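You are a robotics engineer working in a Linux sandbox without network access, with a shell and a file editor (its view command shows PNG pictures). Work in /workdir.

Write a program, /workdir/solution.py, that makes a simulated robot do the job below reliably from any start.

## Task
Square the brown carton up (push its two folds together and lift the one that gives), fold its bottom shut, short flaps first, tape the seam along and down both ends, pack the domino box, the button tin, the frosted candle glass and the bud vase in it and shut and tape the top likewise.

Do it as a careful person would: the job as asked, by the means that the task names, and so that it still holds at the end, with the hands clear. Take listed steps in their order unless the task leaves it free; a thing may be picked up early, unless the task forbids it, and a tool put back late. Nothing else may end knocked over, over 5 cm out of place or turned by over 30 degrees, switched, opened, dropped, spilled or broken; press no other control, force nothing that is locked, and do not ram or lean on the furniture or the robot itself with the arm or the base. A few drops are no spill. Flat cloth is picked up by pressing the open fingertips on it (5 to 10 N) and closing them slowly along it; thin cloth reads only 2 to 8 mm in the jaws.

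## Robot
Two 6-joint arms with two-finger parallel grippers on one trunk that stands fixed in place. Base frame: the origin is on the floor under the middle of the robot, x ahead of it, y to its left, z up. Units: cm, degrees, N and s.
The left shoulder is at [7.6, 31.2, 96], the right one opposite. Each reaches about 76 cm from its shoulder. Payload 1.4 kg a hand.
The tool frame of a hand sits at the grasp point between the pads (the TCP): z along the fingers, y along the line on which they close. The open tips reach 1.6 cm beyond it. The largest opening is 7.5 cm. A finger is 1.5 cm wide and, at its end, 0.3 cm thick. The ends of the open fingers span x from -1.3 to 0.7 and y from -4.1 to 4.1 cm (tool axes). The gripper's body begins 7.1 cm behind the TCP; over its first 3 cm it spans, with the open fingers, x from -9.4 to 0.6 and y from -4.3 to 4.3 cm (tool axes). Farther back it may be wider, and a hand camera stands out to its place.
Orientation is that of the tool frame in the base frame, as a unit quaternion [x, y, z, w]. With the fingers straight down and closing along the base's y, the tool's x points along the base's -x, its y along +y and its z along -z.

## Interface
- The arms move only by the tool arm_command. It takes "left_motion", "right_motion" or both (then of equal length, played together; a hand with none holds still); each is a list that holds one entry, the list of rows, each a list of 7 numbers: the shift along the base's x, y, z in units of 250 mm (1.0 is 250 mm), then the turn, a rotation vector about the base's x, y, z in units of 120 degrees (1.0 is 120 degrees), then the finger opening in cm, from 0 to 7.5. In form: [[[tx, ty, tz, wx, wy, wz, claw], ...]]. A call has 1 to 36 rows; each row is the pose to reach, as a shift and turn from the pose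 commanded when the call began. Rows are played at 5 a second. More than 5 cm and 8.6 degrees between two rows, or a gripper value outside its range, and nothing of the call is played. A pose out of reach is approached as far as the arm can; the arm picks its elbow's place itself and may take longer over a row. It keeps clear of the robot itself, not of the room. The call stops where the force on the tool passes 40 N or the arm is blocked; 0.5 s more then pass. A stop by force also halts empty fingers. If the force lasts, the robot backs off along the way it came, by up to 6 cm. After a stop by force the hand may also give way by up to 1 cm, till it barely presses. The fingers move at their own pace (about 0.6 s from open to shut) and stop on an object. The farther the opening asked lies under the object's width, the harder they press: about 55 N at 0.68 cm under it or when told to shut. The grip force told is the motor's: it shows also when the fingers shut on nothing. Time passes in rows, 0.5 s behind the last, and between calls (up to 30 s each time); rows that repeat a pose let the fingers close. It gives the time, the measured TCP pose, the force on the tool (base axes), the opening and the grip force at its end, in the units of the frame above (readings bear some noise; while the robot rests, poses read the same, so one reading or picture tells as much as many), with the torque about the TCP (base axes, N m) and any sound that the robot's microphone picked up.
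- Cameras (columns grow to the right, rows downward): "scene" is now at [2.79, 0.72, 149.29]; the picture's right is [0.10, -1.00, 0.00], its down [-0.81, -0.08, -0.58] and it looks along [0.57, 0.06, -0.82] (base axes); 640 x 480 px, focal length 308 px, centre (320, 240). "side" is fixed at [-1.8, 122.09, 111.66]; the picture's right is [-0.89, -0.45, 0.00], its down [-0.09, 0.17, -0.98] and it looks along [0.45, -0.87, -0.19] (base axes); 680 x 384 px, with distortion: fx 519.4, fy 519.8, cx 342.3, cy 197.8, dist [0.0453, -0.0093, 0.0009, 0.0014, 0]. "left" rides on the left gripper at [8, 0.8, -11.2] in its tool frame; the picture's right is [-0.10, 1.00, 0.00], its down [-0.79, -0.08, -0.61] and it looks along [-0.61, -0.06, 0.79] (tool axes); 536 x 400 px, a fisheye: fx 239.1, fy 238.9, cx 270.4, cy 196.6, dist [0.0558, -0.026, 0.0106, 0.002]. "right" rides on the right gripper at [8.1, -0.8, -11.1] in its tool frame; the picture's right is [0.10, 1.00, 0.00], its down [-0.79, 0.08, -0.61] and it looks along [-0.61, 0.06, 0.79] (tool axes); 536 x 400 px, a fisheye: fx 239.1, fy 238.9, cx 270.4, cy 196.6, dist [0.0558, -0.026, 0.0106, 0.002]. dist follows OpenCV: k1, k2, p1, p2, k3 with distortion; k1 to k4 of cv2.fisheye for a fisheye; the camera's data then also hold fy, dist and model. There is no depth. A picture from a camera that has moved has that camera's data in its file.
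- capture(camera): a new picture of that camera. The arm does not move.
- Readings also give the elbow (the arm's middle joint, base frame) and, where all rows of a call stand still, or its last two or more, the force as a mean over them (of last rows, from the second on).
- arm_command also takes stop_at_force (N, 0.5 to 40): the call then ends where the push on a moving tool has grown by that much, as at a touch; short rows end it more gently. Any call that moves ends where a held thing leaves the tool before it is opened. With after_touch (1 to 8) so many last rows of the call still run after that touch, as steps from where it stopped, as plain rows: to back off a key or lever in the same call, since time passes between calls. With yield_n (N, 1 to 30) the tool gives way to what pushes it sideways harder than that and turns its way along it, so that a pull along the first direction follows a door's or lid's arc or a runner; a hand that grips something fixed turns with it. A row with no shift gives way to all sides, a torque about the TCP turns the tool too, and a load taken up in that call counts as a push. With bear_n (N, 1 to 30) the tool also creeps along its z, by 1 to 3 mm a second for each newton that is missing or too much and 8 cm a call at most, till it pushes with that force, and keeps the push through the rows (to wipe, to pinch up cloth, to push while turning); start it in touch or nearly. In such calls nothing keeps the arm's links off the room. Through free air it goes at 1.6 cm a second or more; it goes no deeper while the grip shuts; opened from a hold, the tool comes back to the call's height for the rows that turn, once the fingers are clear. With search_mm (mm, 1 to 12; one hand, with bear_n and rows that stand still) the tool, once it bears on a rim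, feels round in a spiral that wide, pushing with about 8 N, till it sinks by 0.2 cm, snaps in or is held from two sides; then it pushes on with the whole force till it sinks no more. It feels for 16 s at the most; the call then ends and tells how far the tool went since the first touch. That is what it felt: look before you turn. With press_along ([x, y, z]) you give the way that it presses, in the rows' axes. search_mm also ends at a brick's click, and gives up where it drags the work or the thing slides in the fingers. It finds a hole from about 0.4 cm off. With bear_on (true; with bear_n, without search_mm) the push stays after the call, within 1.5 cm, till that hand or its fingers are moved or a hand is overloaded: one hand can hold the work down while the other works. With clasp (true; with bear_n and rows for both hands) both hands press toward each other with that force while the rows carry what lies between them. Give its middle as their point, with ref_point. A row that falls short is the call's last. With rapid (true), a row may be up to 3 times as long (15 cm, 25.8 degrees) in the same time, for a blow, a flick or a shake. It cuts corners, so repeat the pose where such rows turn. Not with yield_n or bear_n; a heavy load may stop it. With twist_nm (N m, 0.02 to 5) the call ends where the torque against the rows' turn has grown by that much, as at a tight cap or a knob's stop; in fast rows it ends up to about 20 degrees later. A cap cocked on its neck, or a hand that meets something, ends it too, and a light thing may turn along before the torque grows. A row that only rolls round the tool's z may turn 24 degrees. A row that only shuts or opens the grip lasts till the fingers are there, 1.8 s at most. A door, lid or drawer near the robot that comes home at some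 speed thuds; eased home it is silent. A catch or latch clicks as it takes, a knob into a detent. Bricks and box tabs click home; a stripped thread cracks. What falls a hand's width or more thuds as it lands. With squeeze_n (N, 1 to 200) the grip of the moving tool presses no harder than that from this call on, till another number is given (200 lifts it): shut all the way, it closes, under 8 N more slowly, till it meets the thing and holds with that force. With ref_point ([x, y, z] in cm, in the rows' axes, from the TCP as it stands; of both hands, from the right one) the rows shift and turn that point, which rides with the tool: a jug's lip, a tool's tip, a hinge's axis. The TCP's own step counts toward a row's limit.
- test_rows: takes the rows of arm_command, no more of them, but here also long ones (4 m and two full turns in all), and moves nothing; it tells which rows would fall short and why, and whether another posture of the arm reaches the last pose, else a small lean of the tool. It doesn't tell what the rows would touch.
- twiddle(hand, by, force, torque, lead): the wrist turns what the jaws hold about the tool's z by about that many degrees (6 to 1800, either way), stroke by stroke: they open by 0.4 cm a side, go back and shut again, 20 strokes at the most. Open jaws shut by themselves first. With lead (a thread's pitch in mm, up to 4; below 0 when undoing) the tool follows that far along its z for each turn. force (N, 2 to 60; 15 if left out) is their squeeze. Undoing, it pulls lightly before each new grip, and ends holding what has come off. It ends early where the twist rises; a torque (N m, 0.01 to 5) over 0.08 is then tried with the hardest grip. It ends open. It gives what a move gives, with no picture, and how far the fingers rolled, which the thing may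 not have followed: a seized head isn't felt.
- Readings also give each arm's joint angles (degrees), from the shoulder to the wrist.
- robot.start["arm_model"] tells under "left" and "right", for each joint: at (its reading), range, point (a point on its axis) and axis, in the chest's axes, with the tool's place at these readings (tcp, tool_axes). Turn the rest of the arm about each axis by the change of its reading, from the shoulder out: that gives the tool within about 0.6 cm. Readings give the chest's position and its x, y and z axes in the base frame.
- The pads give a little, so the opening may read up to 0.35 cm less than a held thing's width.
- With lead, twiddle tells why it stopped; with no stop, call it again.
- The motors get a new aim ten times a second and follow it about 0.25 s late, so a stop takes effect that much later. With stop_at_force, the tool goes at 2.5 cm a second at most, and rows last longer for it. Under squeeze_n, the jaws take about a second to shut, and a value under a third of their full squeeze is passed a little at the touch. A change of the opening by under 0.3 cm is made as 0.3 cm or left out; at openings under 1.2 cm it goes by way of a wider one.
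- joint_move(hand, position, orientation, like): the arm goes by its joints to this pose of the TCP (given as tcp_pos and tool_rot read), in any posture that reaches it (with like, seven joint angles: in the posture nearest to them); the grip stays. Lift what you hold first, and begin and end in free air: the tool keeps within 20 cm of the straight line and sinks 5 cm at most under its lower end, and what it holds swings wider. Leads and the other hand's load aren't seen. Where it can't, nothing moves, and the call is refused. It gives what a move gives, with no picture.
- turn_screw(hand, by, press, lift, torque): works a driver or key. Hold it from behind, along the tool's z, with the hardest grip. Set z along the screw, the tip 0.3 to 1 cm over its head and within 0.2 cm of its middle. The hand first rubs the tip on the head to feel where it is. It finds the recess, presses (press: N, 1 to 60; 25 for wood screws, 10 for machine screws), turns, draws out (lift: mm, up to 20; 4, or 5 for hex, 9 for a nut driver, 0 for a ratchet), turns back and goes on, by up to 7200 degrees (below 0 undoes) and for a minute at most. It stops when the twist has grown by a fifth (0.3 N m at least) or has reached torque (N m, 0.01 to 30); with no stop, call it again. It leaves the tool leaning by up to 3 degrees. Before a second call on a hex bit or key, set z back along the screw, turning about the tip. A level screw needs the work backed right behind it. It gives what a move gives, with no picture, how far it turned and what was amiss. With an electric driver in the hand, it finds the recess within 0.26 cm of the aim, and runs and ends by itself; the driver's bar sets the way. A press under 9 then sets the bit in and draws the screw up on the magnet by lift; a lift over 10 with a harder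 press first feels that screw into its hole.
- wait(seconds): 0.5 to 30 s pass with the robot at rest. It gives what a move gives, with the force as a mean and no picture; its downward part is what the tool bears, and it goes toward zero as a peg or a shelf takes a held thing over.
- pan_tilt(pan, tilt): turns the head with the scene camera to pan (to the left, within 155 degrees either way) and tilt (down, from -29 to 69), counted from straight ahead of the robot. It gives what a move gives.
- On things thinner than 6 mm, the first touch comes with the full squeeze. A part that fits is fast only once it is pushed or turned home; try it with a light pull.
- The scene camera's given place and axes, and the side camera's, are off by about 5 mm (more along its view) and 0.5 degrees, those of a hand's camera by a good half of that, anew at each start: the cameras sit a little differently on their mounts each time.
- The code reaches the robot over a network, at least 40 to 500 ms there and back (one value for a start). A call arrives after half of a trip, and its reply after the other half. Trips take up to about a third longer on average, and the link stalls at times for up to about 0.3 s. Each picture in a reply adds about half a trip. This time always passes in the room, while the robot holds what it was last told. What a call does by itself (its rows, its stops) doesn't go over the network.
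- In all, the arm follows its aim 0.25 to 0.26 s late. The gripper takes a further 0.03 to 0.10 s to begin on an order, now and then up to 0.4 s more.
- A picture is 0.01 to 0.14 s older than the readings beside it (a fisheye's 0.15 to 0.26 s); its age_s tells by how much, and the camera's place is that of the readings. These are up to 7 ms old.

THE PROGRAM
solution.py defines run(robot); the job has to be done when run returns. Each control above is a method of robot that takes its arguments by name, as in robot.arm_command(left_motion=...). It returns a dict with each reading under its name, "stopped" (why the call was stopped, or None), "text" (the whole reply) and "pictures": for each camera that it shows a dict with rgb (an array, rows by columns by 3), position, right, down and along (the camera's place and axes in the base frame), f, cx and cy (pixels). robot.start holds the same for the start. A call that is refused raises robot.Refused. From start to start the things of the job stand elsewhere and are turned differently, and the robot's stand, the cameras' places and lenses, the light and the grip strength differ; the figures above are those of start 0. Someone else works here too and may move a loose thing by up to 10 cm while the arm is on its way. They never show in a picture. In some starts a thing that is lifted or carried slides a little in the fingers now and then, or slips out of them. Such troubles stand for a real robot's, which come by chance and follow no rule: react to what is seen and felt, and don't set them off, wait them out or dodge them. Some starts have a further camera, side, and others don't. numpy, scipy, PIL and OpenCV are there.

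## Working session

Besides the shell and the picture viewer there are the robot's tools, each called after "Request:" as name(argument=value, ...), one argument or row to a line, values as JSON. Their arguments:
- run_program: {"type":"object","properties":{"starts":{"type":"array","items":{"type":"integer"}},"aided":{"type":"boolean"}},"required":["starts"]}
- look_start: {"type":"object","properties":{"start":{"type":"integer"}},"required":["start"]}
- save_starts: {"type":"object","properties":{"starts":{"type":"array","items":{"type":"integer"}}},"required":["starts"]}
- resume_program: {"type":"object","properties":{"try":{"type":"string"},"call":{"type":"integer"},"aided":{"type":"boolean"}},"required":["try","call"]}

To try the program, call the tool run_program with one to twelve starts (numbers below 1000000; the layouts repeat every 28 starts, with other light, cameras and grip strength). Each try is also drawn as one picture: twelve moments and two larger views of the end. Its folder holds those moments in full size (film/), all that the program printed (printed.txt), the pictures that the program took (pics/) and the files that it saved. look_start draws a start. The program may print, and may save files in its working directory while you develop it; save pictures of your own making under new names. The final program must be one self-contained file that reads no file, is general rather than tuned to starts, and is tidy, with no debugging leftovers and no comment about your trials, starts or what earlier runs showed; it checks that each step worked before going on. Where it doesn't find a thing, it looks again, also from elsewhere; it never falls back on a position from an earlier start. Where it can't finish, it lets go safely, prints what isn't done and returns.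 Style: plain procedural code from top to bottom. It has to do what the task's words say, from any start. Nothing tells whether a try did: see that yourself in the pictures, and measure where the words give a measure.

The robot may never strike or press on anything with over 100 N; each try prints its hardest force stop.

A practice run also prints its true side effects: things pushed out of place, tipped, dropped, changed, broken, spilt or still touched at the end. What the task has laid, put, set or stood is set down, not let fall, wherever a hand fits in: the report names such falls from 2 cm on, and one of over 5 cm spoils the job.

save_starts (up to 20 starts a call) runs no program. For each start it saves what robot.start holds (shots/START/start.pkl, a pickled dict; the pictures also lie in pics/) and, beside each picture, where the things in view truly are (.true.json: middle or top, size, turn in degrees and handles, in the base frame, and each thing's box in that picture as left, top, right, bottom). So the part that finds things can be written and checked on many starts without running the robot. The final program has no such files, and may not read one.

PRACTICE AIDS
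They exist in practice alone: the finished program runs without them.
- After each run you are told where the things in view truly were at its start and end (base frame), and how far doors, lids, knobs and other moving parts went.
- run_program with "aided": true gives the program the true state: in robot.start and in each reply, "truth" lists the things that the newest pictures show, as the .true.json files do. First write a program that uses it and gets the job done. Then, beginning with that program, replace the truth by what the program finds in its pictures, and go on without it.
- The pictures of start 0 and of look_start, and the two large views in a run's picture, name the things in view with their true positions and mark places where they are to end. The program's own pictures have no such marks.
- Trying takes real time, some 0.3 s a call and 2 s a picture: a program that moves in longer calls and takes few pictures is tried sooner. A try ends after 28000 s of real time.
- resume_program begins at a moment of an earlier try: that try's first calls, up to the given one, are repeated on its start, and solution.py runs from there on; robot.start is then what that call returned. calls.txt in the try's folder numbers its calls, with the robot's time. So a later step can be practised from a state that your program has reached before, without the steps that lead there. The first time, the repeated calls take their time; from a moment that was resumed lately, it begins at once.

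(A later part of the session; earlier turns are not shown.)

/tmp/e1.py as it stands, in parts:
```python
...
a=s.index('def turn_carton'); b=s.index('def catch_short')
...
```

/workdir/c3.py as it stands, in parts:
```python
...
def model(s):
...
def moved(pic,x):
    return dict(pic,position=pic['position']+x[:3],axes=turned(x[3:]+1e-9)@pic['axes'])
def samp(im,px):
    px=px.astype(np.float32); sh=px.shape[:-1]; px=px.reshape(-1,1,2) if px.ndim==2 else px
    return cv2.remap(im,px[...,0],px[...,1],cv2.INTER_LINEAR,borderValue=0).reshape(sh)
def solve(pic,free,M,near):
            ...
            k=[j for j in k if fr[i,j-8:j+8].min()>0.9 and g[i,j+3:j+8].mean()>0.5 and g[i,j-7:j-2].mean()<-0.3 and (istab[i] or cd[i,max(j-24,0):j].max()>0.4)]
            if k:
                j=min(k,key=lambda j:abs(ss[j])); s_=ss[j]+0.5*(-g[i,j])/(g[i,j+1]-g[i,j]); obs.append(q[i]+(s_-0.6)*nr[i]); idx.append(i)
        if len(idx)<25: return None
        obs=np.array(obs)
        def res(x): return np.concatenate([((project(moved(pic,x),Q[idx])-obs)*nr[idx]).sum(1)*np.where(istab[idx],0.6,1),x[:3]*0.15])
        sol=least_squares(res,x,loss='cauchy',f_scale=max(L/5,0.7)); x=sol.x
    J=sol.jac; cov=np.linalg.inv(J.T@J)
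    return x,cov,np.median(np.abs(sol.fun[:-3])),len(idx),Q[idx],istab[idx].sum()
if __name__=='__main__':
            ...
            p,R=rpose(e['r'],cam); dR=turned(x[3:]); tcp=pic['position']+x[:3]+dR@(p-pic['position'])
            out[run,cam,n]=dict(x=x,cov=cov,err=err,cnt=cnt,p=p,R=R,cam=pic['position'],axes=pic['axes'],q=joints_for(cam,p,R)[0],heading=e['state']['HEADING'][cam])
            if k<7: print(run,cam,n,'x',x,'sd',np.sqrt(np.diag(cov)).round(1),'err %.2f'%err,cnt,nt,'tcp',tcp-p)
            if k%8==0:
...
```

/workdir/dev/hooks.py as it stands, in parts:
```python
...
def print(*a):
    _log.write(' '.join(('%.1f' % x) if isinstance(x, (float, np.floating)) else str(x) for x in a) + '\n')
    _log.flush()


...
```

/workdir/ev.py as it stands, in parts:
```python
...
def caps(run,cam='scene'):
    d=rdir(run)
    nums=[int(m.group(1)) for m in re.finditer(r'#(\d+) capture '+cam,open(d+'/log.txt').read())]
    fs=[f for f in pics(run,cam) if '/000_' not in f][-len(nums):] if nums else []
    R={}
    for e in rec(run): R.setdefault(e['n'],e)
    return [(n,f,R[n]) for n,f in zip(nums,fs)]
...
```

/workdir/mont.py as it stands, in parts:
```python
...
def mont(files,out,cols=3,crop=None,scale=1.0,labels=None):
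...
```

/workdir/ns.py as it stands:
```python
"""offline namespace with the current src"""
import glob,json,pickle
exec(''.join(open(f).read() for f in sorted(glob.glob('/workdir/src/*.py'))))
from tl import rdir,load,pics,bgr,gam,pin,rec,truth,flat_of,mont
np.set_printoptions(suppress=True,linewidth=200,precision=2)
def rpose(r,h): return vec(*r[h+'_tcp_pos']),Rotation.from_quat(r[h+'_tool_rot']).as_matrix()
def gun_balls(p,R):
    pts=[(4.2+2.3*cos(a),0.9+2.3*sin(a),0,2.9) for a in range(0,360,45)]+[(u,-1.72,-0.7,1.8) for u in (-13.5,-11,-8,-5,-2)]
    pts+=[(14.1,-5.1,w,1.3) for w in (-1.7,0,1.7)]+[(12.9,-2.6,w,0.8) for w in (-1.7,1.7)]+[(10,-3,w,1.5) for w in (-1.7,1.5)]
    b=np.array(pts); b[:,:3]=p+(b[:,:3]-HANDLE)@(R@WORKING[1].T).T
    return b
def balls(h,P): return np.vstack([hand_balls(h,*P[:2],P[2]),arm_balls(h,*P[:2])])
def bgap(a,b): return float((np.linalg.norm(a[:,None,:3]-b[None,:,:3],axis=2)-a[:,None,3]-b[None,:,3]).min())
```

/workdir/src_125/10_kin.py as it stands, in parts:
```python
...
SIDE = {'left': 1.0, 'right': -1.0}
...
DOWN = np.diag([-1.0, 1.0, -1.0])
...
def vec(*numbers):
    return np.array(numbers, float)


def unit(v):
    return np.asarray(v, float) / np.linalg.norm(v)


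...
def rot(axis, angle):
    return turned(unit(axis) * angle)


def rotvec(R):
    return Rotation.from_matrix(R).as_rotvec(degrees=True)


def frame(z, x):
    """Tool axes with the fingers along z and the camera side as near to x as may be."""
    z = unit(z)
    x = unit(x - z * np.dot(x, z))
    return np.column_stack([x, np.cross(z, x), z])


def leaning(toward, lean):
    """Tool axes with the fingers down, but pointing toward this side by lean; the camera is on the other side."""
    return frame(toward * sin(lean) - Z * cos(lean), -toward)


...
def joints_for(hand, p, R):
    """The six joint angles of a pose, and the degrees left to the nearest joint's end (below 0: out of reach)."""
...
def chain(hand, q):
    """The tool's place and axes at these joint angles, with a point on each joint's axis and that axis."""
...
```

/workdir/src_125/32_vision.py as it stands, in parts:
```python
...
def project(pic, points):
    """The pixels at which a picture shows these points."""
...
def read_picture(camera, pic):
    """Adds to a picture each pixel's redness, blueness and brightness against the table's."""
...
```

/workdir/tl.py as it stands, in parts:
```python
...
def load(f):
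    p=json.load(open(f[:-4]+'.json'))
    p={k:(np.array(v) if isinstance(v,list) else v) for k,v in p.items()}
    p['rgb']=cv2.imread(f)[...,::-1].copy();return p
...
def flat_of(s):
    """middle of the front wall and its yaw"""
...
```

View /workdir/v/a.png

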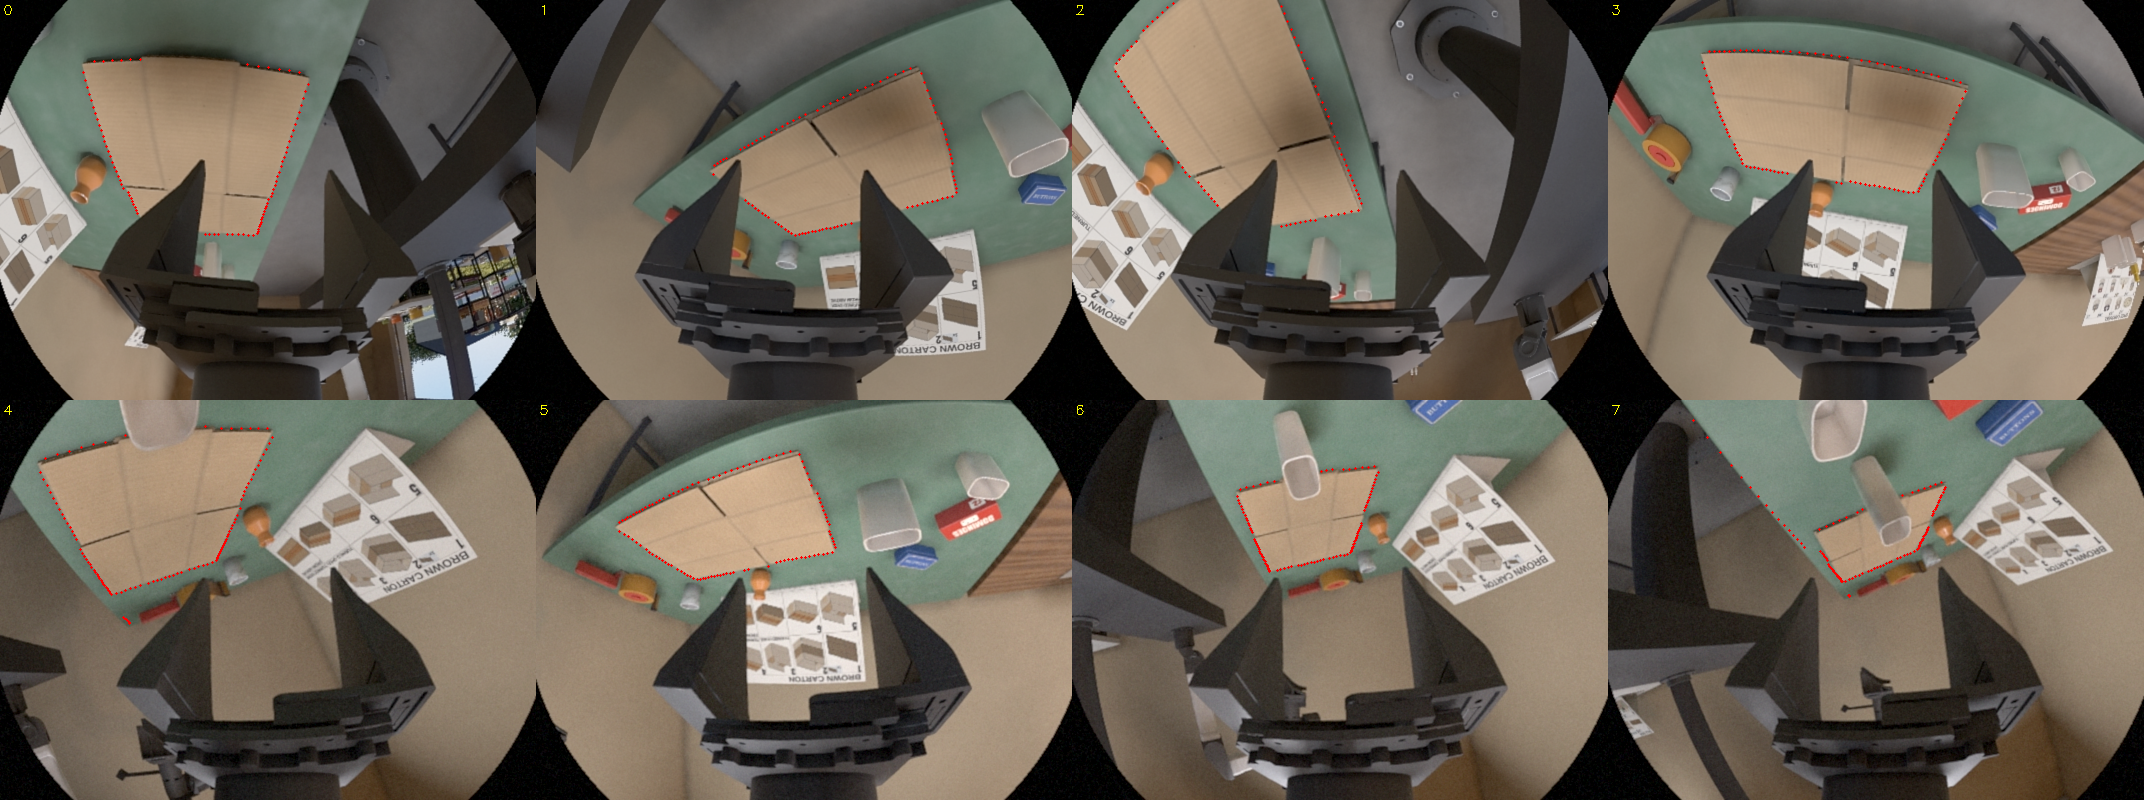

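```bash
cd /workdir && sed -i 's/20+M\[2\]/18+M[2]/' c3.py && ./py c3.py 126_start47 126_start43 126_start54 126_start37 > c3.out; grep -c none c3.out; cat > c4.py <<'EOF'
from ev import *
D=pickle.load(open('cal126.pkl','rb'))
def design(hand,d,mode):
    p,R,pts,ax=chain(hand,d['q']); cam=d['cam']
    Jj=np.array([np.concatenate([np.radians(1)*np.cross(a,cam-o),a]) for o,a in zip(pts,ax)]).T
    cols=[]
    if 'b' in mode: cols.append(Jj)
    if 'm' in mode: cols.append(np.block([[R,np.zeros((3,3))],[np.zeros((3,3)),R]]))
    if 'h' in mode: cols.append(Jj*d['heading'])
    if 'g' in mode:
        com=p+R@vec(-3,0,-11); 
        tq=np.array([np.cross(com-o,-Z)@a for o,a in zip(pts,ax)])/20
        cols.append(Jj*tq)
    if 'w' in mode: cols.append(np.block([[np.eye(3),np.zeros((3,3))],[np.zeros((3,3)),np.eye(3)]]))
    return np.hstack(cols)
def fit(run,hand,mode,show=True):
    ds=[d for k,d in D.items() if k[:2]==(run,hand) and np.sqrt(np.diag(d['cov'])).max()<1.0 and d['err']<0.4]
    pri=np.concatenate([dict(b=[3]*6,m=[.25]*3+[.3]*3,h=[1]*6,g=[2]*6,w=[1]*3+[2]*3)[c] for c in 'bmhgw' if c in mode])
    w=np.ones(len(ds))
    for it in range(6):
        A=[];b=[]
        for d,wi in zip(ds,w):
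            W=np.linalg.cholesky(np.linalg.inv(d['cov']+np.diag([.05]*3+[.1]*3)**2)).T
            A.append(wi*W@design(hand,d,mode)); b.append(wi*W@d['x'])
        th=np.linalg.lstsq(np.vstack(A+[np.diag(1/pri)]),np.concatenate(b+[np.zeros(len(pri))]),rcond=None)[0]
        chi=np.array([np.linalg.norm(a@th-bb)/wi/6**.5 for a,bb,wi in zip(A,b,w)]); w=1/np.sqrt(1+(chi/np.median(chi)/1.5)**2)
    r=np.array([d['x']-design(hand,d,mode)@th for d in ds]); x=np.array([d['x'] for d in ds])
    if show: print(run[4:],hand,mode,len(ds),'chi %.2f'%np.median(chi),'raw',np.sqrt(np.median(x**2,0)).round(1),'res',np.sqrt(np.median(r**2,0)).round(2),'\n      th',th.round(1))
    return th,ds
if __name__=='__main__':
  for run in ('126_start47','126_start43','126_start54','126_start37'):
    for hand in SIDE:
        for mode in ('bm','bmg','bmhg'): fit(run,hand,mode)
EOF
./py c4.py
```

```text
0
start47 left bm 27 chi 1.52 raw [0.4 0.3 0.7 2.2 1.1 0.8] res [0.22 0.22 0.32 0.22 0.41 0.28] 
      th [ 0.3 -0.1  0.9 -2.8 -0.8  1.5  0.1  0.3  0.  -0.1 -0.1 -0.1]
start47 left bmg 27 chi 1.26 raw [0.4 0.3 0.7 2.2 1.1 0.8] res [0.23 0.15 0.31 0.23 0.21 0.22] 
      th [ 0.1 -1.7  1.5 -2.9 -0.9  1.3 -0.   0.3  0.2 -0.1  0.  -0.1  0.   0.6  0.  -0.3  1.  -0. ]
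start47 left bmhg 27 chi 1.23 raw [0.4 0.3 0.7 2.2 1.1 0.8] res [0.22 0.18 0.29 0.23 0.26 0.28] 
      th [ 0.1 -1.7  1.3 -3.  -0.9  1.3 -0.   0.3  0.2 -0.1  0.  -0.1 -0.1 -0.  -0.  -0.  -0.  -0.1  0.   0.6  0.2 -0.5  0.8 -0.8]
start47 right bm 23 chi 3.56 raw [1.4 0.5 0.4 2.4 4.8 1.3] res [0.35 0.3  0.28 0.4  0.73 0.4 ] 
      th [-0.6  3.5 -3.6  5.3  1.  -1.9 -0.9 -0.1  0.5 -0.6  0.1  0. ]
start47 right bmg 23 chi 2.22 raw [1.4 0.5 0.4 2.4 4.8 1.3] res [0.45 0.24 0.22 0.37 0.6  0.41] 
      th [-0.5  7.2 -9.5  6.8  1.2 -1.8 -0.5 -0.   0.7 -0.5 -0.1 -0.  -0.  -1.4  2.6  1.4 -3.4  0.2]
start47 right bmhg 23 chi 2.02 raw [1.4 0.5 0.4 2.4 4.8 1.3] res [0.43 0.22 0.22 0.39 0.61 0.17] 
      th [-0.6  7.2 -8.7  6.8  1.1 -1.8 -0.5 -0.   0.6 -0.4 -0.3 -0.  -0.3 -0.1 -0.  -0.  -0.1  0.3  0.  -1.3  2.1  1.3 -2.5  0. ]
start43 left bm 26 chi 1.50 raw [0.3 0.1 0.6 0.9 1.3 0.9] res [0.29 0.18 0.19 0.23 0.36 0.21] 
      th [ 0.9 -0.4  1.7 -3.1  0.8  1.6  0.2  0.4 -0.2  0.   0.  -0.1]
start43 left bmg 26 chi 1.21 raw [0.3 0.1 0.6 0.9 1.3 0.9] res [0.36 0.13 0.21 0.21 0.41 0.17] 
      th [ 0.7 -2.4  1.5 -3.2  0.7  1.4  0.1  0.3  0.1  0.   0.1 -0.1 -0.   0.7  0.7 -0.7  2.4  0. ]
start43 left bmhg 26 chi 1.11 raw [0.3 0.1 0.6 0.9 1.3 0.9] res [0.38 0.12 0.17 0.22 0.41 0.22] 
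      th [ 0.7 -1.9  1.  -3.4  0.6  1.3  0.1  0.3 -0.  -0.1  0.1 -0.1 -0.2  0.  -0.1  0.1 -0.1 -0.1  0.   0.5  1.  -0.4  1.6 -0.4]
start43 right bm 26 chi 1.61 raw [0.7 0.3 0.3 1.4 3.1 4.8] res [0.34 0.22 0.28 0.27 0.49 0.22] 
      th [ 0.3 -0.9  2.1 -4.4 -1.8 -4.6 -0.  -0.1 -0.5  0.2  0.1 -0. ]
start43 right bmg 26 chi 1.55 raw [0.7 0.3 0.3 1.4 3.1 4.8] res [0.33 0.29 0.21 0.37 0.62 0.2 ] 
      th [ 0.2 -3.4  4.5 -4.8 -1.8 -4.7 -0.1 -0.  -0.3  0.1  0.2 -0.   0.   1.  -1.2  0.5  1.5  0.7]
start43 right bmhg 26 chi 1.53 raw [0.7 0.3 0.3 1.4 3.1 4.8] res [0.32 0.27 0.23 0.27 0.62 0.15] 
      th [ 0.2 -3.1  4.4 -4.5 -1.9 -4.7 -0.  -0.  -0.3  0.2  0.1 -0.  -0.1  0.1  0.1 -0.  -0.1  0.1  0.   0.9 -1.5  1.   1.4  0.4]
start54 left bm 29 chi 2.14 raw [1.  0.9 0.5 1.5 4.  0.4] res [0.32 0.43 0.43 0.48 0.2  0.25] 
      th [-1.4  1.8 -1.4  3.5 -1.5 -1.1 -0.6  0.2  0.5 -0.   0.2 -0.1]
start54 left bmg 29 chi 1.70 raw [1.  0.9 0.5 1.5 4.  0.4] res [0.3  0.39 0.36 0.48 0.3  0.27] 
      th [-1.3  2.1 -5.   3.8 -1.4 -1.1 -0.6  0.2  0.6  0.1  0.2 -0.1  0.  -0.2  2.3  0.2  0.1 -0.2]
start54 left bmhg 29 chi 1.74 raw [1.  0.9 0.5 1.5 4.  0.4] res [0.27 0.4  0.36 0.46 0.24 0.29] 
      th [-1.4  2.4 -5.1  3.6 -1.5 -1.1 -0.6  0.2  0.5  0.   0.2 -0.1 -0.2 -0.1 -0.1  0.  -0.  -0.2 -0.  -0.3  2.4  0.3  0.2 -0.8]
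start54 right bm 28 chi 1.79 raw [0.5 0.2 0.2 0.8 2.  0.8] res [0.29 0.14 0.22 0.37 0.27 0.21] 
      th [-0.7  1.1 -0.3  0.8 -0.6  0.1 -0.3 -0.1 -0.1 -0.   0.2  0.1]
start54 right bmg 28 chi 1.46 raw [0.5 0.2 0.2 0.8 2.  0.8] res [0.25 0.14 0.19 0.43 0.39 0.19] 
      th [-0.6  1.5 -1.1  1.1 -0.5  0.2 -0.2 -0.1  0.1 -0.   0.2  0.1 -0.  -0.2  0.3  1.8 -1.   0.4]
start54 right bmhg 28 chi 1.47 raw [0.5 0.2 0.2 0.8 2.  0.8] res [0.23 0.15 0.19 0.39 0.41 0.15] 
      th [-0.6  2.1 -1.1  1.1 -0.5  0.2 -0.2 -0.1 -0.1  0.   0.1  0.  -0.2 -0.1 -0.1 -0.1 -0.1  0.  -0.  -0.3  0.1  1.6 -0.8  0.5]
start37 left bm 30 chi 1.88 raw [0.3 0.4 0.2 0.9 1.8 0.6] res [0.27 0.26 0.19 0.31 0.22 0.23] 
      th [-0.3  1.3 -1.4  2.1  0.5  0.4 -0.   0.2  0.1  0.1  0.1 -0. ]
start37 left bmg 30 chi 1.73 raw [0.3 0.4 0.2 0.9 1.8 0.6] res [0.3  0.23 0.14 0.26 0.27 0.23] 
      th [-0.3  0.9 -2.6  2.2  0.5  0.4  0.   0.2  0.3  0.1  0.  -0.  -0.   0.1  0.7  1.3 -0.2 -0.2]
start37 left bmhg 30 chi 1.59 raw [0.3 0.4 0.2 0.9 1.8 0.6] res [0.29 0.22 0.13 0.27 0.28 0.29] 
      th [-0.3  1.2 -3.1  2.   0.4  0.4  0.   0.2  0.2  0.1  0.1 -0.  -0.2 -0.  -0.1 -0.  -0.1 -0.2 -0.  -0.   1.1  1.4 -0.4 -1.7]
start37 right bm 23 chi 1.83 raw [0.3 0.4 0.3 1.1 1.7 1.1] res [0.37 0.27 0.16 0.4  0.39 0.44] 
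      th [-0.5  1.3 -0.8  1.2  0.   0.6  0.  -0.1 -0.2  0.  -0.   0. ]
start37 right bmg 23 chi 1.63 raw [0.3 0.4 0.3 1.1 1.7 1.1] res [0.33 0.2  0.2  0.39 0.34 0.41] 
      th [-0.4  1.9 -1.7  1.5  0.1  0.7  0.1 -0.1 -0.1  0.  -0.1  0.   0.  -0.2  0.3  1.5 -1.1  0.3]
start37 right bmhg 23 chi 1.30 raw [0.3 0.4 0.3 1.1 1.7 1.1] res [0.31 0.2  0.15 0.3  0.28 0.38] 
      th [-0.4  2.5 -1.7  1.6  0.1  0.7  0.2 -0.1 -0.2  0.1 -0.2  0.  -0.2 -0.  -0.  -0.  -0.1  0.2 -0.  -0.3  0.1  1.6 -1.   0.5]
```

```bash
cd /workdir && cat > c5.py <<'EOF'
from c3 import *
D=pickle.load(open('cal126.pkl','rb'))
# where do the table's edges lie, seen through the fitted poses?
for run in ('126_start47','126_start43','126_start54','126_start37'):
    s=int(run.split('start')[1]); M=model(s); acc=0;cnt=0
    xs,ys=np.mgrid[10:110:0.25,-80:70:0.25]; P=np.stack([xs,ys,0*xs+74],-1)
    for cam in('right','left'):
        C=caps(run,cam); raws=[load(f) for _,f,_ in C]
        med=np.percentile([r['rgb'].mean(2) for r in raws],80,axis=0); free=~ndimage.binary_dilation(med<0.55*np.median(med),iterations=4)
        for (n,f,e),raw in zip(C,raws):
            d=D[run,cam,n]
            if np.sqrt(np.diag(d['cov'])).max()>0.6: continue
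            pic=moved(read_picture(cam,raw),d['x']); px=project(pic,P); w=samp(free.astype(np.float32),px)*(((P-pic['position'])@pic['axes'][:,2])>0.3*np.linalg.norm(P-pic['position'],axis=2))
            w=w/np.linalg.norm(P-pic['position'],axis=2)**3
            acc=acc+w[...,None]*np.dstack([samp(raw['rgb'][...,c].astype(np.float32),px) for c in range(3)]); cnt=cnt+w
    im=(acc/(cnt[...,None]+1e-12)).astype(np.uint8); cv2.imwrite('v/t_%d.png'%s,bgr(im[::-1,::-1]))
    g=(im[...,0].astype(float)-im[...,1])<-8
    print(run,M[2:4],'near',np.percentile([xs[g[:,j].argmax(),j] for j in range(200,440) if g[:,j].any()],[25,50,75]),'right',np.median([ys[i,g[i].argmax()] for i in range(120,220)]),'left',np.median([ys[i,599-g[i,::-1].argmax()] for i in range(120,220)]))
mont([cv2.imread('v/t_%d.png'%s) for s in(47,43,54,37)],'v/a.png',2)
EOF
./py c5.py
```

```text
126_start47 (15, -10) near [33.   33.   33.25] right -48.5 left 46.75
126_start43 (5, 0) near [23.25 23.5  23.5 ] right -33.625 left 43.375
126_start54 (10, 0) near [28.25 28.25 51.25] right -36.75 left 56.0
126_start37 (10, 0) near [28.25 28.25 28.5 ] right -34.875 left 55.75
```

View /workdir/v/a.png

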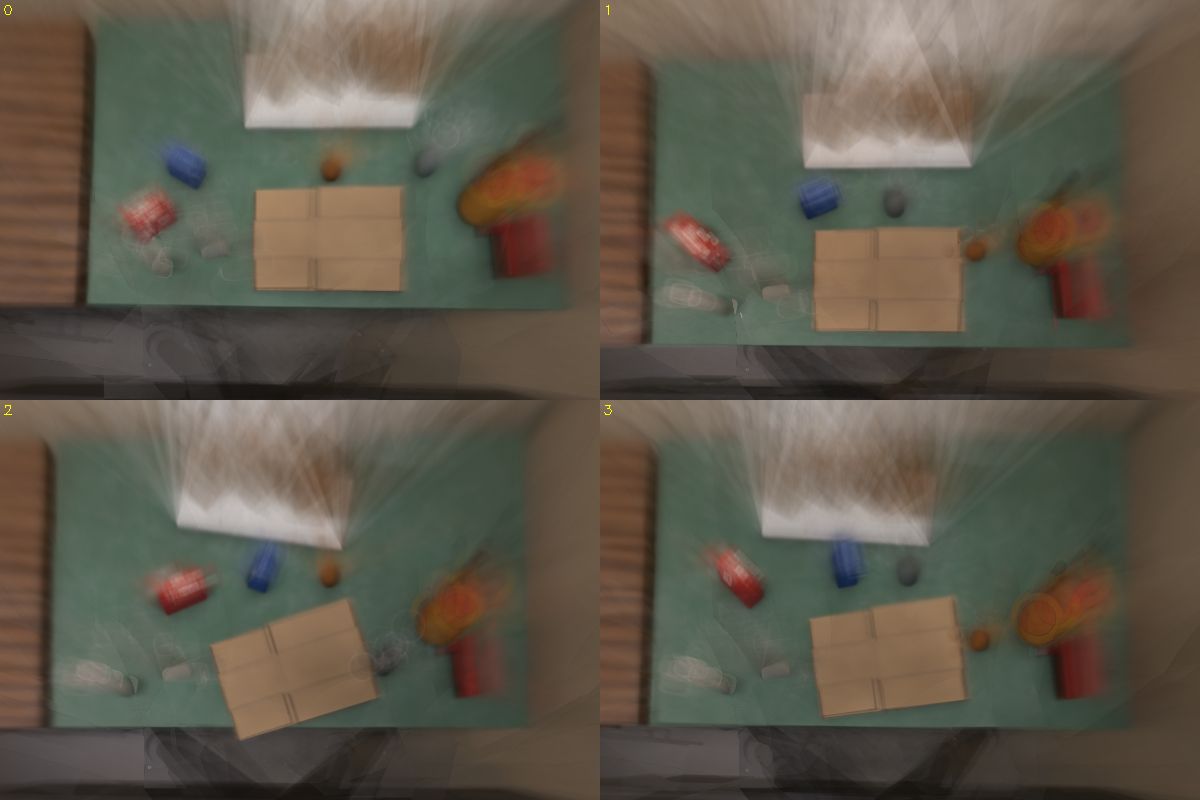

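```bash
cd /workdir && python - <<'EOF'
s=open('c3.py').read()
s=s.replace("return x,cov,np.median(np.abs(sol.fun[:-3])),len(idx),Q[idx],istab[idx].sum()","return x,cov,np.median(np.abs(sol.fun[:-3])),len(idx),Q[idx],dict(Q=Q[idx],O=OO[idx],obs=obs,nr=nr[idx],tab=istab[idx],idx=np.array(idx),pic={k:v for k,v in pic.items() if k not in('rgb','tints')})")
s=s.replace("heading=e['state']['HEADING'][cam])","heading=e['state']['HEADING'][cam],qr=e['r'][cam+'_joint angles'],**nt)")
s=s.replace("cnt,nt,'tcp'","cnt,'tcp'").replace("18+M[2]","18.2+M[2]")
open('c3.py','w').write(s)
EOF
./py c3.py 126_start47 126_start43 126_start54 126_start37 > c3.out; cat > c6.py <<'EOF'
from ev import *
from c3 import moved
D=pickle.load(open('cal126.pkl','rb'))
def lin(d):
    """pixel residual at the free fit and its Jacobian in the camera's pose, and nuisance columns"""
    def res(x,Q): return ((project(moved(d['pic'],x),Q)-d['obs'])*d['nr']).sum(1)
    r=res(d['x'],d['Q']); J=np.array([(res(d['x']+1e-3*e,d['Q'])-r)/1e-3 for e in np.eye(6)]).T
    out=(res(d['x'],d['Q']+1e-3*d['O'])-r)/1e-3; up=(res(d['x'],d['Q']+1e-3*Z)-r)/1e-3
    ok=np.abs(r)<1.2; facing=d['Q'][:,2]<74.2; c=~d['tab']
    N=np.column_stack([c*1.0,d['tab']*1.0,out*d['tab'],out*c*facing,out*c*~facing,up*c*~facing])
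    return r[ok],J[ok],N[ok]
for d in D.values(): d['lin']=lin(d)
def twist(o,a,cam): return np.concatenate([np.radians(1)*np.cross(a,cam-o),a])
def design(hand,d,mode):
    p,R,pts,ax=chain(hand,d['q']); cam=d['cam']
    Jj=np.array([twist(o,a,cam) for o,a in zip(pts,ax)]).T
    cols=[];pri=[]
    if 'b' in mode: cols.append(Jj); pri+=[3]*6
    if 'm' in mode: cols.append(np.block([[R,np.zeros((3,3))],[np.zeros((3,3)),R]])); pri+=[.3]*3+[.4]*3
    if 'h' in mode: cols.append(Jj*d['heading']); pri+=[.5]*6
    if 'g' in mode:
        # gravity torque in Nm from rough masses
        masses=[(0.5*(pts[1]+pts[2]),1.0,1),(0.5*(pts[2]+pts[3]),0.9,2),(pts[4],0.7,3),(p+R@vec(-3,0,-11),0.75,5)]
        tq=np.array([sum(np.cross(c-o,-Z)@a*m*9.81/100 for c,m,k in masses if k>=j) for j,(o,a) in enumerate(zip(pts,ax))])
        cols.append(Jj*tq); pri+=[.01,.5,.5,2,2,2]
    if 'l' in mode:
        up=unit(pts[2]-pts[1]); fo=unit(pts[3]-pts[2]); wr=unit(pts[4]-pts[3])
        cols.append(np.array([[*v,0,0,0] for v in(up,fo,wr)]).T); pri+=[.3]*3
    if 't' in mode:
        up=unit(pts[2]-pts[1]); fo=unit(pts[3]-pts[2]); wr=unit(pts[4]-pts[3])
        cols.append(np.array([twist(o,a,cam) for o,a in((pts[1],unit(np.cross(ax[1],Z))),(pts[2],up),(pts[2],np.cross(up,ax[2])),(pts[3],fo),(pts[3],np.cross(fo,ax[2])),(pts[4],wr))]).T); pri+=[1]*6
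    if 'w' in mode: cols.append(np.array([[*v,0,0,0] for v in(X,Y,Z)]+[twist(pts[0],a,cam) for a in(X,Y)]).T); pri+=[.5]*3+[1]*2
    return np.hstack(cols),pri
def fit(mode,keys,nuis=True):
    groups=sorted({k[:2] for k in keys}); n=len(design('left',D[keys[0]],mode)[1]); A=[];b=[]
    for k in keys:
        d=D[k]; r,J,N=d['lin']; M,pri=design(k[1],d,mode); g=groups.index(k[:2])
        a=np.zeros((len(r),n*len(groups)+N.shape[1])); a[:,g*n:(g+1)*n]=J@M; a[:,-N.shape[1]:]=N
        A.append(a); b.append(J@d['x']-r)
    pri=np.array(pri*len(groups)+[1,1,.3,.3,.3,.3])
    w=np.ones(len(keys))
    for it in range(5):
        th=np.linalg.lstsq(np.vstack([a*wi/3 for a,wi in zip(A,w)]+[np.diag(1/pri)]),np.concatenate([bb*wi/3 for bb,wi in zip(b,w)]+[0*pri]),rcond=None)[0]
        e=np.array([np.sqrt(np.mean((a@th-bb)**2)) for a,bb in zip(A,b)]); w=1/np.sqrt(1+(e/np.median(e)/1.5)**2)
    return {g:th[i*n:(i+1)*n] for i,g in enumerate(groups)},th[-6:],{g:np.median([x for x,k in zip(e,keys) if k[:2]==g]) for g in groups}
keys=[k for k,d in D.items() if np.sqrt(np.diag(d['cov'])).max()<1.0 and d['err']<0.45]
if __name__=='__main__':
  print(len(keys),'free',np.median([np.sqrt(np.mean(D[k]['lin'][0]**2)) for k in keys]))
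  for mode in ('b','bm','bmh','bmg','bml','bmt','bmw','bmhg','bmhgltw'):
    th,nu,e=fit(mode,keys); print(mode,np.array(list(e.values())),'nuis',nu)
    if mode in('bmhg','bmhgltw'):
        for g,t in th.items(): print('  ',g[0][9:],g[1][0],*[t[i:i+6].round(1) for i in range(0,len(t),6)])
EOF
./py c6.py
```

```text
223 free 0.37971418615505004
b [1.28 1.14 1.39 1.53 1.21 2.95 1.9  1.25] nuis [ 0.75  0.73  0.28  0.01  0.1  -0.32]
bm [1.05 0.98 0.93 1.43 0.97 2.18 1.11 1.09] nuis [ 0.35  1.22  0.47  0.2   0.27 -0.33]
bmh [1.03 0.91 0.76 1.13 0.87 1.62 1.01 0.94] nuis [ 0.43  1.23  0.44  0.13  0.23 -0.31]
bmg [1.02 0.82 0.78 1.21 0.86 1.36 0.96 0.77] nuis [ 0.45  1.16  0.4   0.12  0.22 -0.31]
bml [0.97 0.86 0.76 1.07 0.89 1.46 1.06 0.76] nuis [ 0.29  1.2   0.45  0.16  0.27 -0.28]
bmt [0.9  1.02 0.83 1.29 1.03 2.13 1.15 1.09] nuis [ 0.41  1.22  0.48  0.18  0.26 -0.32]
bmw [0.74 0.87 0.6  0.72 0.7  0.93 0.72 0.72] nuis [ 0.09  1.25  0.51  0.26  0.34 -0.27]
bmhg [0.89 0.75 0.71 0.98 0.83 1.32 0.82 0.69] nuis [ 0.5   1.14  0.36  0.07  0.18 -0.3 ]
   37 l [-0.3  1.5 -2.   2.   0.6  0.7] [ 0.1  0.2 -0.3  0.1  0.2 -0.1] [-0.1  0.  -0.  -0.  -0.  -0.2] [ 0.   0.   0.1  0.6 -0.9 -1.1]
   37 r [-0.7  1.2 -0.8  1.2 -0.1  0.7] [ 0.2  0.  -0.2  0.1 -0.  -0. ] [-0.2 -0.   0.   0.  -0.1  0.1] [-0.  -0.   0.   0.7 -0.6  0.4]
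   43 l [ 0.5 -1.7  0.8 -2.8  0.6  1.3] [ 0.3  0.1 -0.1 -0.3  0.1 -0.1] [-0.2  0.  -0.   0.  -0.1 -0.1] [ 0.   0.1  0.2 -0.   1.6 -1.6]
   43 r [ 0.2 -3.   3.2 -4.6 -1.8 -4.5] [ 0.   0.  -0.4  0.3  0.1 -0.1] [-0.1  0.1  0.1 -0.  -0.1  0.1] [-0.   0.2 -0.  -0.1  1.3  1.2]
   47 l [-0.  -1.9  1.  -3.1 -1.   1.4] [-0.   0.1 -0.  -0.3  0.2 -0.1] [-0.1  0.  -0.  -0.1 -0.1 -0.2] [-0.   0.1  0.2 -0.4  0.3 -1. ]
   47 r [-0.4  6.9 -5.8  6.5  1.3 -1.4] [-0.4  0.   0.3 -0.2 -0.3 -0. ] [-0.3 -0.2 -0.  -0.1 -0.1  0.4] [-0.  -0.3 -0.   0.9 -1.5 -1.2]
   54 l [-1.4  2.9 -3.2  3.8 -1.4 -1. ] [-0.4  0.3  0.2  0.2  0.1 -0.1] [-0.2 -0.  -0.  -0.1 -0.1 -0.2] [-0.  -0.1  0.1  1.  -0.1 -0.3]
   54 r [-0.7  1.9 -1.5  1.1 -0.6  0.3] [-0.1 -0.1 -0.2  0.1  0.2  0.1] [-0.2 -0.1 -0.  -0.  -0.1 -0. ] [-0.  -0.1  0.1  0.5 -0.5  0.1]
bmhgltw [0.52 0.62 0.47 0.55 0.62 0.62 0.53 0.46] nuis [ 0.13  1.15  0.53  0.27  0.37 -0.23]
   37 l [ 0.3  1.2 -0.5  0.9  0.2  1.3] [ 0.2 -0.  -0.3 -0.1  0.3 -0. ] [-0.2 -0.1 -0.  -0.  -0.1 -0.1] [ 0.   0.   0.1  0.2  1.1 -0.7] [ 0.1  0.2 -0.1 -0.2 -0.1 -0.1] [0.  0.1 0.  0.3 0.6 0.4] [ 0.3 -1.1]
   37 r [-0.4  0.9 -0.2  1.3 -0.3  0.9] [ 0.3  0.  -0.1  0.1  0.1 -0. ] [-0.2  0.   0.1 -0.  -0.1  0.1] [ 0.  -0.  -0.1  0.6 -0.   0.3] [ 0.3  0.2  0.  -0.3 -0.1  0. ] [ 0.3  0.1 -0.  -0.2 -0.4 -0. ] [-0.2 -0.5]
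   43 l [ 0.5  0.  -0.2 -2.8  0.8  1.1] [ 0.3  0.2 -0.2  0.   0.1 -0.1] [-0.2 -0.  -0.1  0.  -0.1 -0.1] [ 0.  -0.   0.2 -0.1  0.3 -0.8] [ 0.1  0.2 -0.  -0.1 -0.  -0. ] [-0.1  0.2 -0.1 -0.9  0.4  0.2] [ 0.5 -0. ]
   43 r [-0.5  0.3  0.4 -3.8 -1.6 -5.1] [-0.  -0.1 -0.2  0.1  0.1 -0.1] [-0.2  0.   0.  -0.  -0.2  0. ] [-0.  -0.  -0.2  0.4 -0.8  0.3] [ 0.   0.   0.   0.4 -0.1  0.2] [ 0.2 -0.1 -0.2 -1.7 -0.2  0.3] [-0.6  0.3]
   47 l [ 0.1  0.6  0.3 -3.6 -1.1  1.4] [-0.   0.1  0.1 -0.1  0.2 -0.1] [-0.1 -0.  -0.  -0.1 -0.1 -0.2] [ 0.   0.   0.1 -0.2  0.5 -0.6] [ 0.  -0.  -0.  -0.1 -0.1 -0. ] [ 0.   0.2 -0.  -0.9  0.8  0.6] [ 0.5 -0.5]
   47 r [-0.4  1.8 -1.4  5.7  0.8 -1. ] [-0.1  0.2  0.3 -0.1 -0.1 -0.1] [-0.2 -0.   0.1 -0.  -0.1  0.2] [ 0.  -0.  -0.   0.6  0.3  0.5] [ 0.2  0.1  0.1 -0.6  0.1  0.1] [ 0.5  0.4 -0.   1.5 -0.1 -0.1] [-0.  -0.4]
   54 l [-1.2  0.4 -0.5  2.9 -1.7 -0.3] [-0.1  0.2 -0.1  0.1  0.1 -0.1] [-0.2 -0.1 -0.1 -0.  -0.1 -0.1] [-0.   0.   0.2  0.2  1.3 -0.3] [-0.   0.3 -0.  -0.1 -0.3 -0.2] [-0.3 -0.1  0.1  0.9  0.2  0.3] [ 0.9 -0.6]
   54 r [-0.5  0.8 -0.   0.7 -0.8  0.6] [ 0.2 -0.1 -0.1 -0.   0.1  0. ] [-0.1 -0.   0.  -0.  -0.1  0. ] [-0.  -0.   0.   0.2  0.3  0.4] [ 0.4  0.2 -0.1 -0.2  0.2  0. ] [ 0.1  0.   0.1  0.2 -0.3  0.1] [-0.5 -0.2]
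```

```bash
cd /workdir && cat > c7.py <<'EOF'
from c6 import *
import c6
def design2(hand,d,mode):
    M,pri=design(hand,d,mode.replace('s','') or 'b') if mode.replace('s','') else (np.zeros((6,0)),[])
    if 's' in mode: M=np.hstack([M,np.eye(6)[:,:3]]); pri=pri+[1.5]*3
    return M,pri
def fit2(mode,shared,keys):
    groups=sorted({k[:2] for k in keys}); A=[];b=[]
    for k in keys:
        d=D[k]; r,J,N=d['lin']; M,pri=design2(k[1],d,mode); S,ps=design2(k[1],d,shared); g=groups.index(k[:2]); n=M.shape[1]
        a=np.zeros((len(r),n*len(groups))); a[:,g*n:(g+1)*n]=J@M
        A.append(np.hstack([a,J@S,N])); b.append(J@d['x']-r)
    pri=np.array(pri*len(groups)+ps+[1,1,.3,.3,.3,.3]); w=np.ones(len(keys))
    for it in range(5):
        th=np.linalg.lstsq(np.vstack([a*wi/3 for a,wi in zip(A,w)]+[np.diag(1/pri)]),np.concatenate([bb*wi/3 for bb,wi in zip(b,w)]+[0*pri]),rcond=None)[0]
        e=np.array([np.sqrt(np.mean((a@th-bb)**2)) for a,bb in zip(A,b)]); w=1/np.sqrt(1+(e/np.median(e)/1.5)**2)
    return {g:th[i*n:(i+1)*n] for i,g in enumerate(groups)},th[n*len(groups):-6],th[-6:],np.array([np.median([x for x,k in zip(e,keys) if k[:2]==g]) for g in groups])
if __name__=='__main__':
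  for mode,shared in (('bs',''),('bms',''),('bms','h'),('bms','g'),('bms','hg'),('bms','hgl'),('bms','hglt'),('bmhgs','')):
    th,sh,nu,e=fit2(mode,shared,keys); print(mode,shared,e,'nuis',nu,'\n   shared',sh)
    if shared=='hg':
        for g,t in th.items(): print('  ',g[0][9:],g[1][0],*[t[i:i+6].round(1) for i in range(0,len(t),6)])
EOF
./py c7.py
```

```text
bs  [1.12 1.24 0.9  0.73 0.87 1.3  0.96 0.92] nuis [ 0.83 -0.51  0.13  0.    0.1  -0.15] 
   shared []
bms  [0.74 0.89 0.63 0.7  0.73 0.94 0.76 0.72] nuis [ 0.45  0.4   0.36  0.16  0.25 -0.21] 
   shared []
bms h [0.62 0.9  0.62 0.62 0.64 0.78 0.6  0.61] nuis [ 0.54  0.37  0.32  0.13  0.22 -0.22] 
   shared [-0.16 -0.05 -0.01 -0.05 -0.09 -0.07]
bms g [0.72 0.91 0.65 0.64 0.77 0.95 0.7  0.73] nuis [ 0.42  0.66  0.37  0.15  0.24 -0.23] 
   shared [ 0.    0.01  0.03  0.34  0.39 -0.51]
bms hg [0.61 0.82 0.61 0.62 0.64 0.74 0.58 0.6 ] nuis [ 0.49  0.62  0.33  0.12  0.21 -0.23] 
   shared [-0.17 -0.05 -0.01 -0.03 -0.11 -0.09 -0.    0.01  0.03  0.34  0.4  -1.16]
   37 l [ 0.5  1.  -0.3  1.1  0.3  1.3] [ 0.2 -0.1 -0.3 -0.3  0.2  0. ] [0.9 0.6 0.6]
   37 r [-0.3  0.1  0.2  0.8 -0.3  0.8] [ 0.2  0.1 -0.2  0.2  0.  -0. ] [ 0.4 -0.3  0. ]
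   43 l [ 0.3  0.6 -0.4 -2.6  0.7  1.1] [ 0.2  0.2  0.1 -0.1  0.1 -0.1] [-1.   0.4  0.3]
   43 r [-0.5  0.6 -1.  -3.6 -1.7 -5.1] [-0.1 -0.1 -0.   0.   0.2 -0. ] [-1.6 -0.3  0.2]
   47 l [ 0.1  1.   0.2 -4.  -1.   1.5] [-0.   0.   0.5 -0.3  0.3 -0. ] [-0.9  1.   1.1]
   47 r [ 0.2  0.   0.2  4.9  0.9 -1. ] [-0.1  0.2  0.2 -0.1 -0.2 -0.1] [ 2.2 -0.  -0.2]
   54 l [-0.5  0.9 -0.4  3.4 -1.6 -0.3] [-0.3 -0.  -0.2 -0.2  0.2 -0. ] [ 1.4  0.4 -0.1]
   54 r [-0.2  0.   1.   0.2 -0.7  0.7] [ 0.1  0.  -0.2  0.2  0.2 -0. ] [ 0.7 -0.3  0.3]
bms hgl [0.62 0.83 0.6  0.61 0.66 0.74 0.6  0.57] nuis [ 0.54  0.56  0.42  0.19  0.29 -0.21] 
   shared [-0.17 -0.04 -0.01 -0.03 -0.11 -0.08 -0.    0.05  0.09  0.38  0.28 -1.11  0.24  0.31  0.22]
bms hglt [0.62 0.84 0.6  0.61 0.64 0.74 0.59 0.58] nuis [ 0.53  0.55  0.42  0.19  0.29 -0.21] 
   shared [-0.17 -0.04 -0.01 -0.03 -0.11 -0.08  0.    0.05  0.1   0.37  0.24 -1.21  0.25  0.32  0.21  0.02 -0.13 -0.01 -0.05 -0.04 -0.09]
bmhgs  [0.58 0.77 0.55 0.58 0.68 0.74 0.58 0.53] nuis [ 0.51  0.4   0.3   0.11  0.2  -0.21] 
   shared []
```

```bash
cd /workdir && cat > c8.py <<'EOF'
from c7 import *
th,sh,nu,e=fit2('bms','hg',keys)
pickle.dump((th,sh),open('cal126fit.pkl','wb'))
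def err(hand,t,p,R):
    q=joints_for(hand,p,R)[0]; _,_,pts,ax=chain(hand,q)
    d=dict(q=q,cam=p,heading=np.zeros(6)); G=design(hand,d,'g')[0]@sh[6:12]
    p2,R2=chain(hand,q+t[:6])[:2]; return p2+t[12:15]-p+G[:3]
for g,t in th.items():
    hand=g[1]; s=SIDE[hand]; r0=pickle.load(open('shots/%d/start.pkl'%(int(g[0][9:])%28),'rb'))
    P=[rpose(r0,hand),(vec(42,20*s,80),DOWN),(vec(45,5*s,90),leaning(-s*Y,42)),(vec(45,5*s,90),leaning(-s*Y,62)),(vec(62,20*s,78),leaning(X,45)),(vec(45,-2*s,91),frame(rot(Z,-35*s)@X,Z))]
    print(g[0][9:],hand[0],*[err(hand,t,*x).round(1) for x in P])
EOF
./py c8.py
```

```text
37 l [0.5 0.6 0.3] [0.2 0.5 0.1] [ 0.1  0.6 -0.3] [ 0.2  0.5 -0.3] [ 0.1  0.3 -0.6] [ 0.8  0.4 -0.8]
37 r [ 0.  -0.6 -0.1] [-0.2 -0.5 -0.1] [-0.1 -0.7 -0.4] [-0.1 -0.7 -0.4] [-0.2 -0.6 -0.6] [ 0.5 -0.5 -0.8]
43 l [ 0.2  0.  -0.1] [ 0.   0.  -0.3] [-0.2 -0.1  0. ] [-0.3  0.1  0.1] [-0.3  0.1  0.3] [-1.1  0.5  0.7]
43 r [-0.1  0.6  0.1] [ 0.2 -0.  -0.1] [0.3 0.4 0.8] [0.1 0.1 1. ] [-0.2 -0.4  0.9] [-1.8  0.1  1.4]
47 l [ 0.3 -0.2  0.3] [0.1 0.2 0.1] [-0.2  0.2  0.6] [-0.4  0.5  0.8] [-0.3  0.3  0.7] [-1.5  1.1  1.5]
47 r [ 0.4 -1.2  0.1] [ 0.1 -0.8  0.1] [ 0.4 -1.  -1. ] [ 0.6 -0.6 -1.2] [ 0.1 -0.6 -1.7] [ 2.4  0.1 -2.7]
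54 l [ 0.4  1.  -0.1] [-0.   0.6 -0.3] [ 0.2  0.9 -0.8] [ 0.4  0.8 -0.8] [-0.   0.7 -1.8] [ 1.7  0.2 -2.4]
54 r [ 0.3 -0.5 -0.1] [-0.1 -0.4 -0.1] [ 0.  -0.6 -0.3] [-0.  -0.5 -0.3] [-0.2 -0.4 -0.6] [ 0.5 -0.5 -0.6]
```

```bash
cd /workdir && cat > c9.py <<'EOF'
from c7 import *
E=[]
for e in rec('125_start22')[::3]:
    for h in SIDE:
        p,R=rpose(e['r'],h); p2,R2=chain(h,np.delete(e['r'][h+'_joint angles'],2))[:2]; E.append([*(p2-p),*rotvec(R2@R.T)])
E=np.array(E); print(E.mean(0),E.std(0),np.abs(E).max(0))
# residuals per outline point, in cm outward, after the model fit
th,sh,nu,e=fit2('bms','hg',keys)
from c3 import model
acc={}
for k in keys:
    d=D[k]; x=design2(k[1],d,'bms')[0]@th[k[:2]]+design2(k[1],d,'hg')[0]@sh
    res=lambda Q:((project(moved(d['pic'],x),Q)-d['obs'])*d['nr']).sum(1)
    r=res(d['Q']); out=(res(d['Q']+1e-3*d['O'])-r)/1e-3; up=(res(d['Q']+1e-3*Z)-r)/1e-3
    for i,a,o,u,q,t in zip(d['idx'],r,out,up,d['Q'],d['tab']):
        if not t and abs(a)<4: acc.setdefault((i,q[2]<74.2),[]).append((a,o,u))
c,yaw=flat_of(19); Em=model(47)[0]
for i in range(0,len(Em),3):
    s=''
    for f in(True,False):
        a=np.array(acc.get((i,f),[(0,1,1)])); s+=' | n%3d px %.2f cm %.2f'%(len(a),np.median(a[:,0]),np.median(-(a[:,0]+0.5)/a[:,1]))
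    print((rot(Z,-yaw)@(Em[i][0]-c))[:2].round(1),s)
EOF
./py c9.py
```

```text
[ 0.   -0.    0.    0.   -0.   -0.01] [0.02 0.02 0.03 0.05 0.06 0.06] [0.07 0.06 0.09 0.16 0.17 0.19]
[11.9 12.6]  | n  4 px -1.92 cm 0.27 | n190 px -0.44 cm -0.02
[14.7 12.6]  | n  4 px -1.84 cm 0.27 | n190 px -0.38 cm -0.03
[17.6 12.6]  | n  4 px -1.72 cm 0.26 | n192 px -0.34 cm -0.04
[20.4 12.6]  | n  4 px -1.84 cm 0.25 | n188 px -0.28 cm -0.05
[23.2 12.6]  | n  4 px -1.72 cm 0.25 | n188 px -0.27 cm -0.06
[ 4.4 12.6]  | n  4 px -1.26 cm 0.11 | n190 px 0.24 cm -0.18
[ 7.5 12.6]  | n  4 px -1.95 cm 0.26 | n166 px -0.49 cm -0.00
[10.6 12.6]  | n  4 px -1.96 cm 0.27 | n193 px -0.49 cm -0.00
[ 13.8 -12.6]  | n 95 px -0.21 cm -0.05 | n 80 px -1.33 cm 0.17
[ 16.6 -12.6]  | n 95 px -0.07 cm -0.07 | n 79 px -1.28 cm 0.18
[ 19.4 -12.6]  | n 94 px -0.33 cm -0.02 | n 75 px -1.37 cm 0.17
[ 22.3 -12.6]  | n 86 px -0.27 cm -0.03 | n 74 px -1.35 cm 0.19
[ 25.1 -12.6]  | n 81 px -0.24 cm -0.04 | n 72 px -1.17 cm 0.15
[  6.5 -12.6]  | n 95 px -1.32 cm 0.12 | n 69 px -1.42 cm 0.16
[  9.6 -12.6]  | n 94 px -1.35 cm 0.13 | n 79 px -1.33 cm 0.15
[26.2 -3. ]  | n 22 px -1.69 cm 0.19 | n132 px -0.17 cm -0.11
[26.2 -0. ]  | n 26 px -1.60 cm 0.17 | n124 px -0.05 cm -0.13
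[26.2  3. ]  | n 25 px -1.61 cm 0.15 | n146 px 0.04 cm -0.16
[-11.2  -3. ]  | n 55 px -1.71 cm 0.16 | n106 px -0.44 cm -0.01
[-11.2   0. ]  | n 54 px -1.53 cm 0.15 | n109 px -0.30 cm -0.04
[-11.2   3. ]  | n 53 px -1.62 cm 0.18 | n115 px -0.18 cm -0.07
[25.8  7. ]  | n 21 px -0.93 cm 0.07 | n126 px 0.03 cm -0.19
[25.8 10.5]  | n 28 px -0.90 cm 0.06 | n163 px 0.00 cm -0.17
[-10.8   7. ]  | n 58 px -1.15 cm 0.10 | n118 px -0.27 cm -0.05
[-10.8  10.5]  | n 63 px -1.27 cm 0.12 | n123 px -0.17 cm -0.09
[-9.  12.4]  | n  3 px -2.84 cm 0.32 | n189 px -0.52 cm 0.00
[-6.1 12.4]  | n  3 px -2.71 cm 0.33 | n189 px -0.65 cm 0.04
[-3.2 12.4]  | n  4 px -2.67 cm 0.31 | n194 px -0.98 cm 0.12
[-0.3 12.4]  | n  4 px -2.68 cm 0.33 | n193 px -1.41 cm 0.22
[ 2.6 12.4]  | n  4 px -2.59 cm 0.32 | n190 px -1.69 cm 0.29
[25.8 -8.2]  | n 26 px -1.01 cm 0.07 | n137 px -0.41 cm -0.03
[ 25.8 -11.6]  | n 25 px -0.68 cm 0.02 | n130 px -0.52 cm 0.01
[-10.8  -8.2]  | n 56 px -1.07 cm 0.09 | n 88 px -0.85 cm 0.08
[-10.8 -11.6]  | n 43 px -1.01 cm 0.08 | n 59 px -0.90 cm 0.10
[ -8.  -12.4]  | n 65 px -2.05 cm 0.26 | n 46 px -1.43 cm 0.19
[ -5.1 -12.4]  | n 71 px -2.14 cm 0.25 | n 48 px -1.50 cm 0.18
[ -2.2 -12.4]  | n 73 px -2.12 cm 0.25 | n 49 px -1.57 cm 0.20
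[  0.7 -12.4]  | n 73 px -2.31 cm 0.27 | n 50 px -1.87 cm 0.25
```

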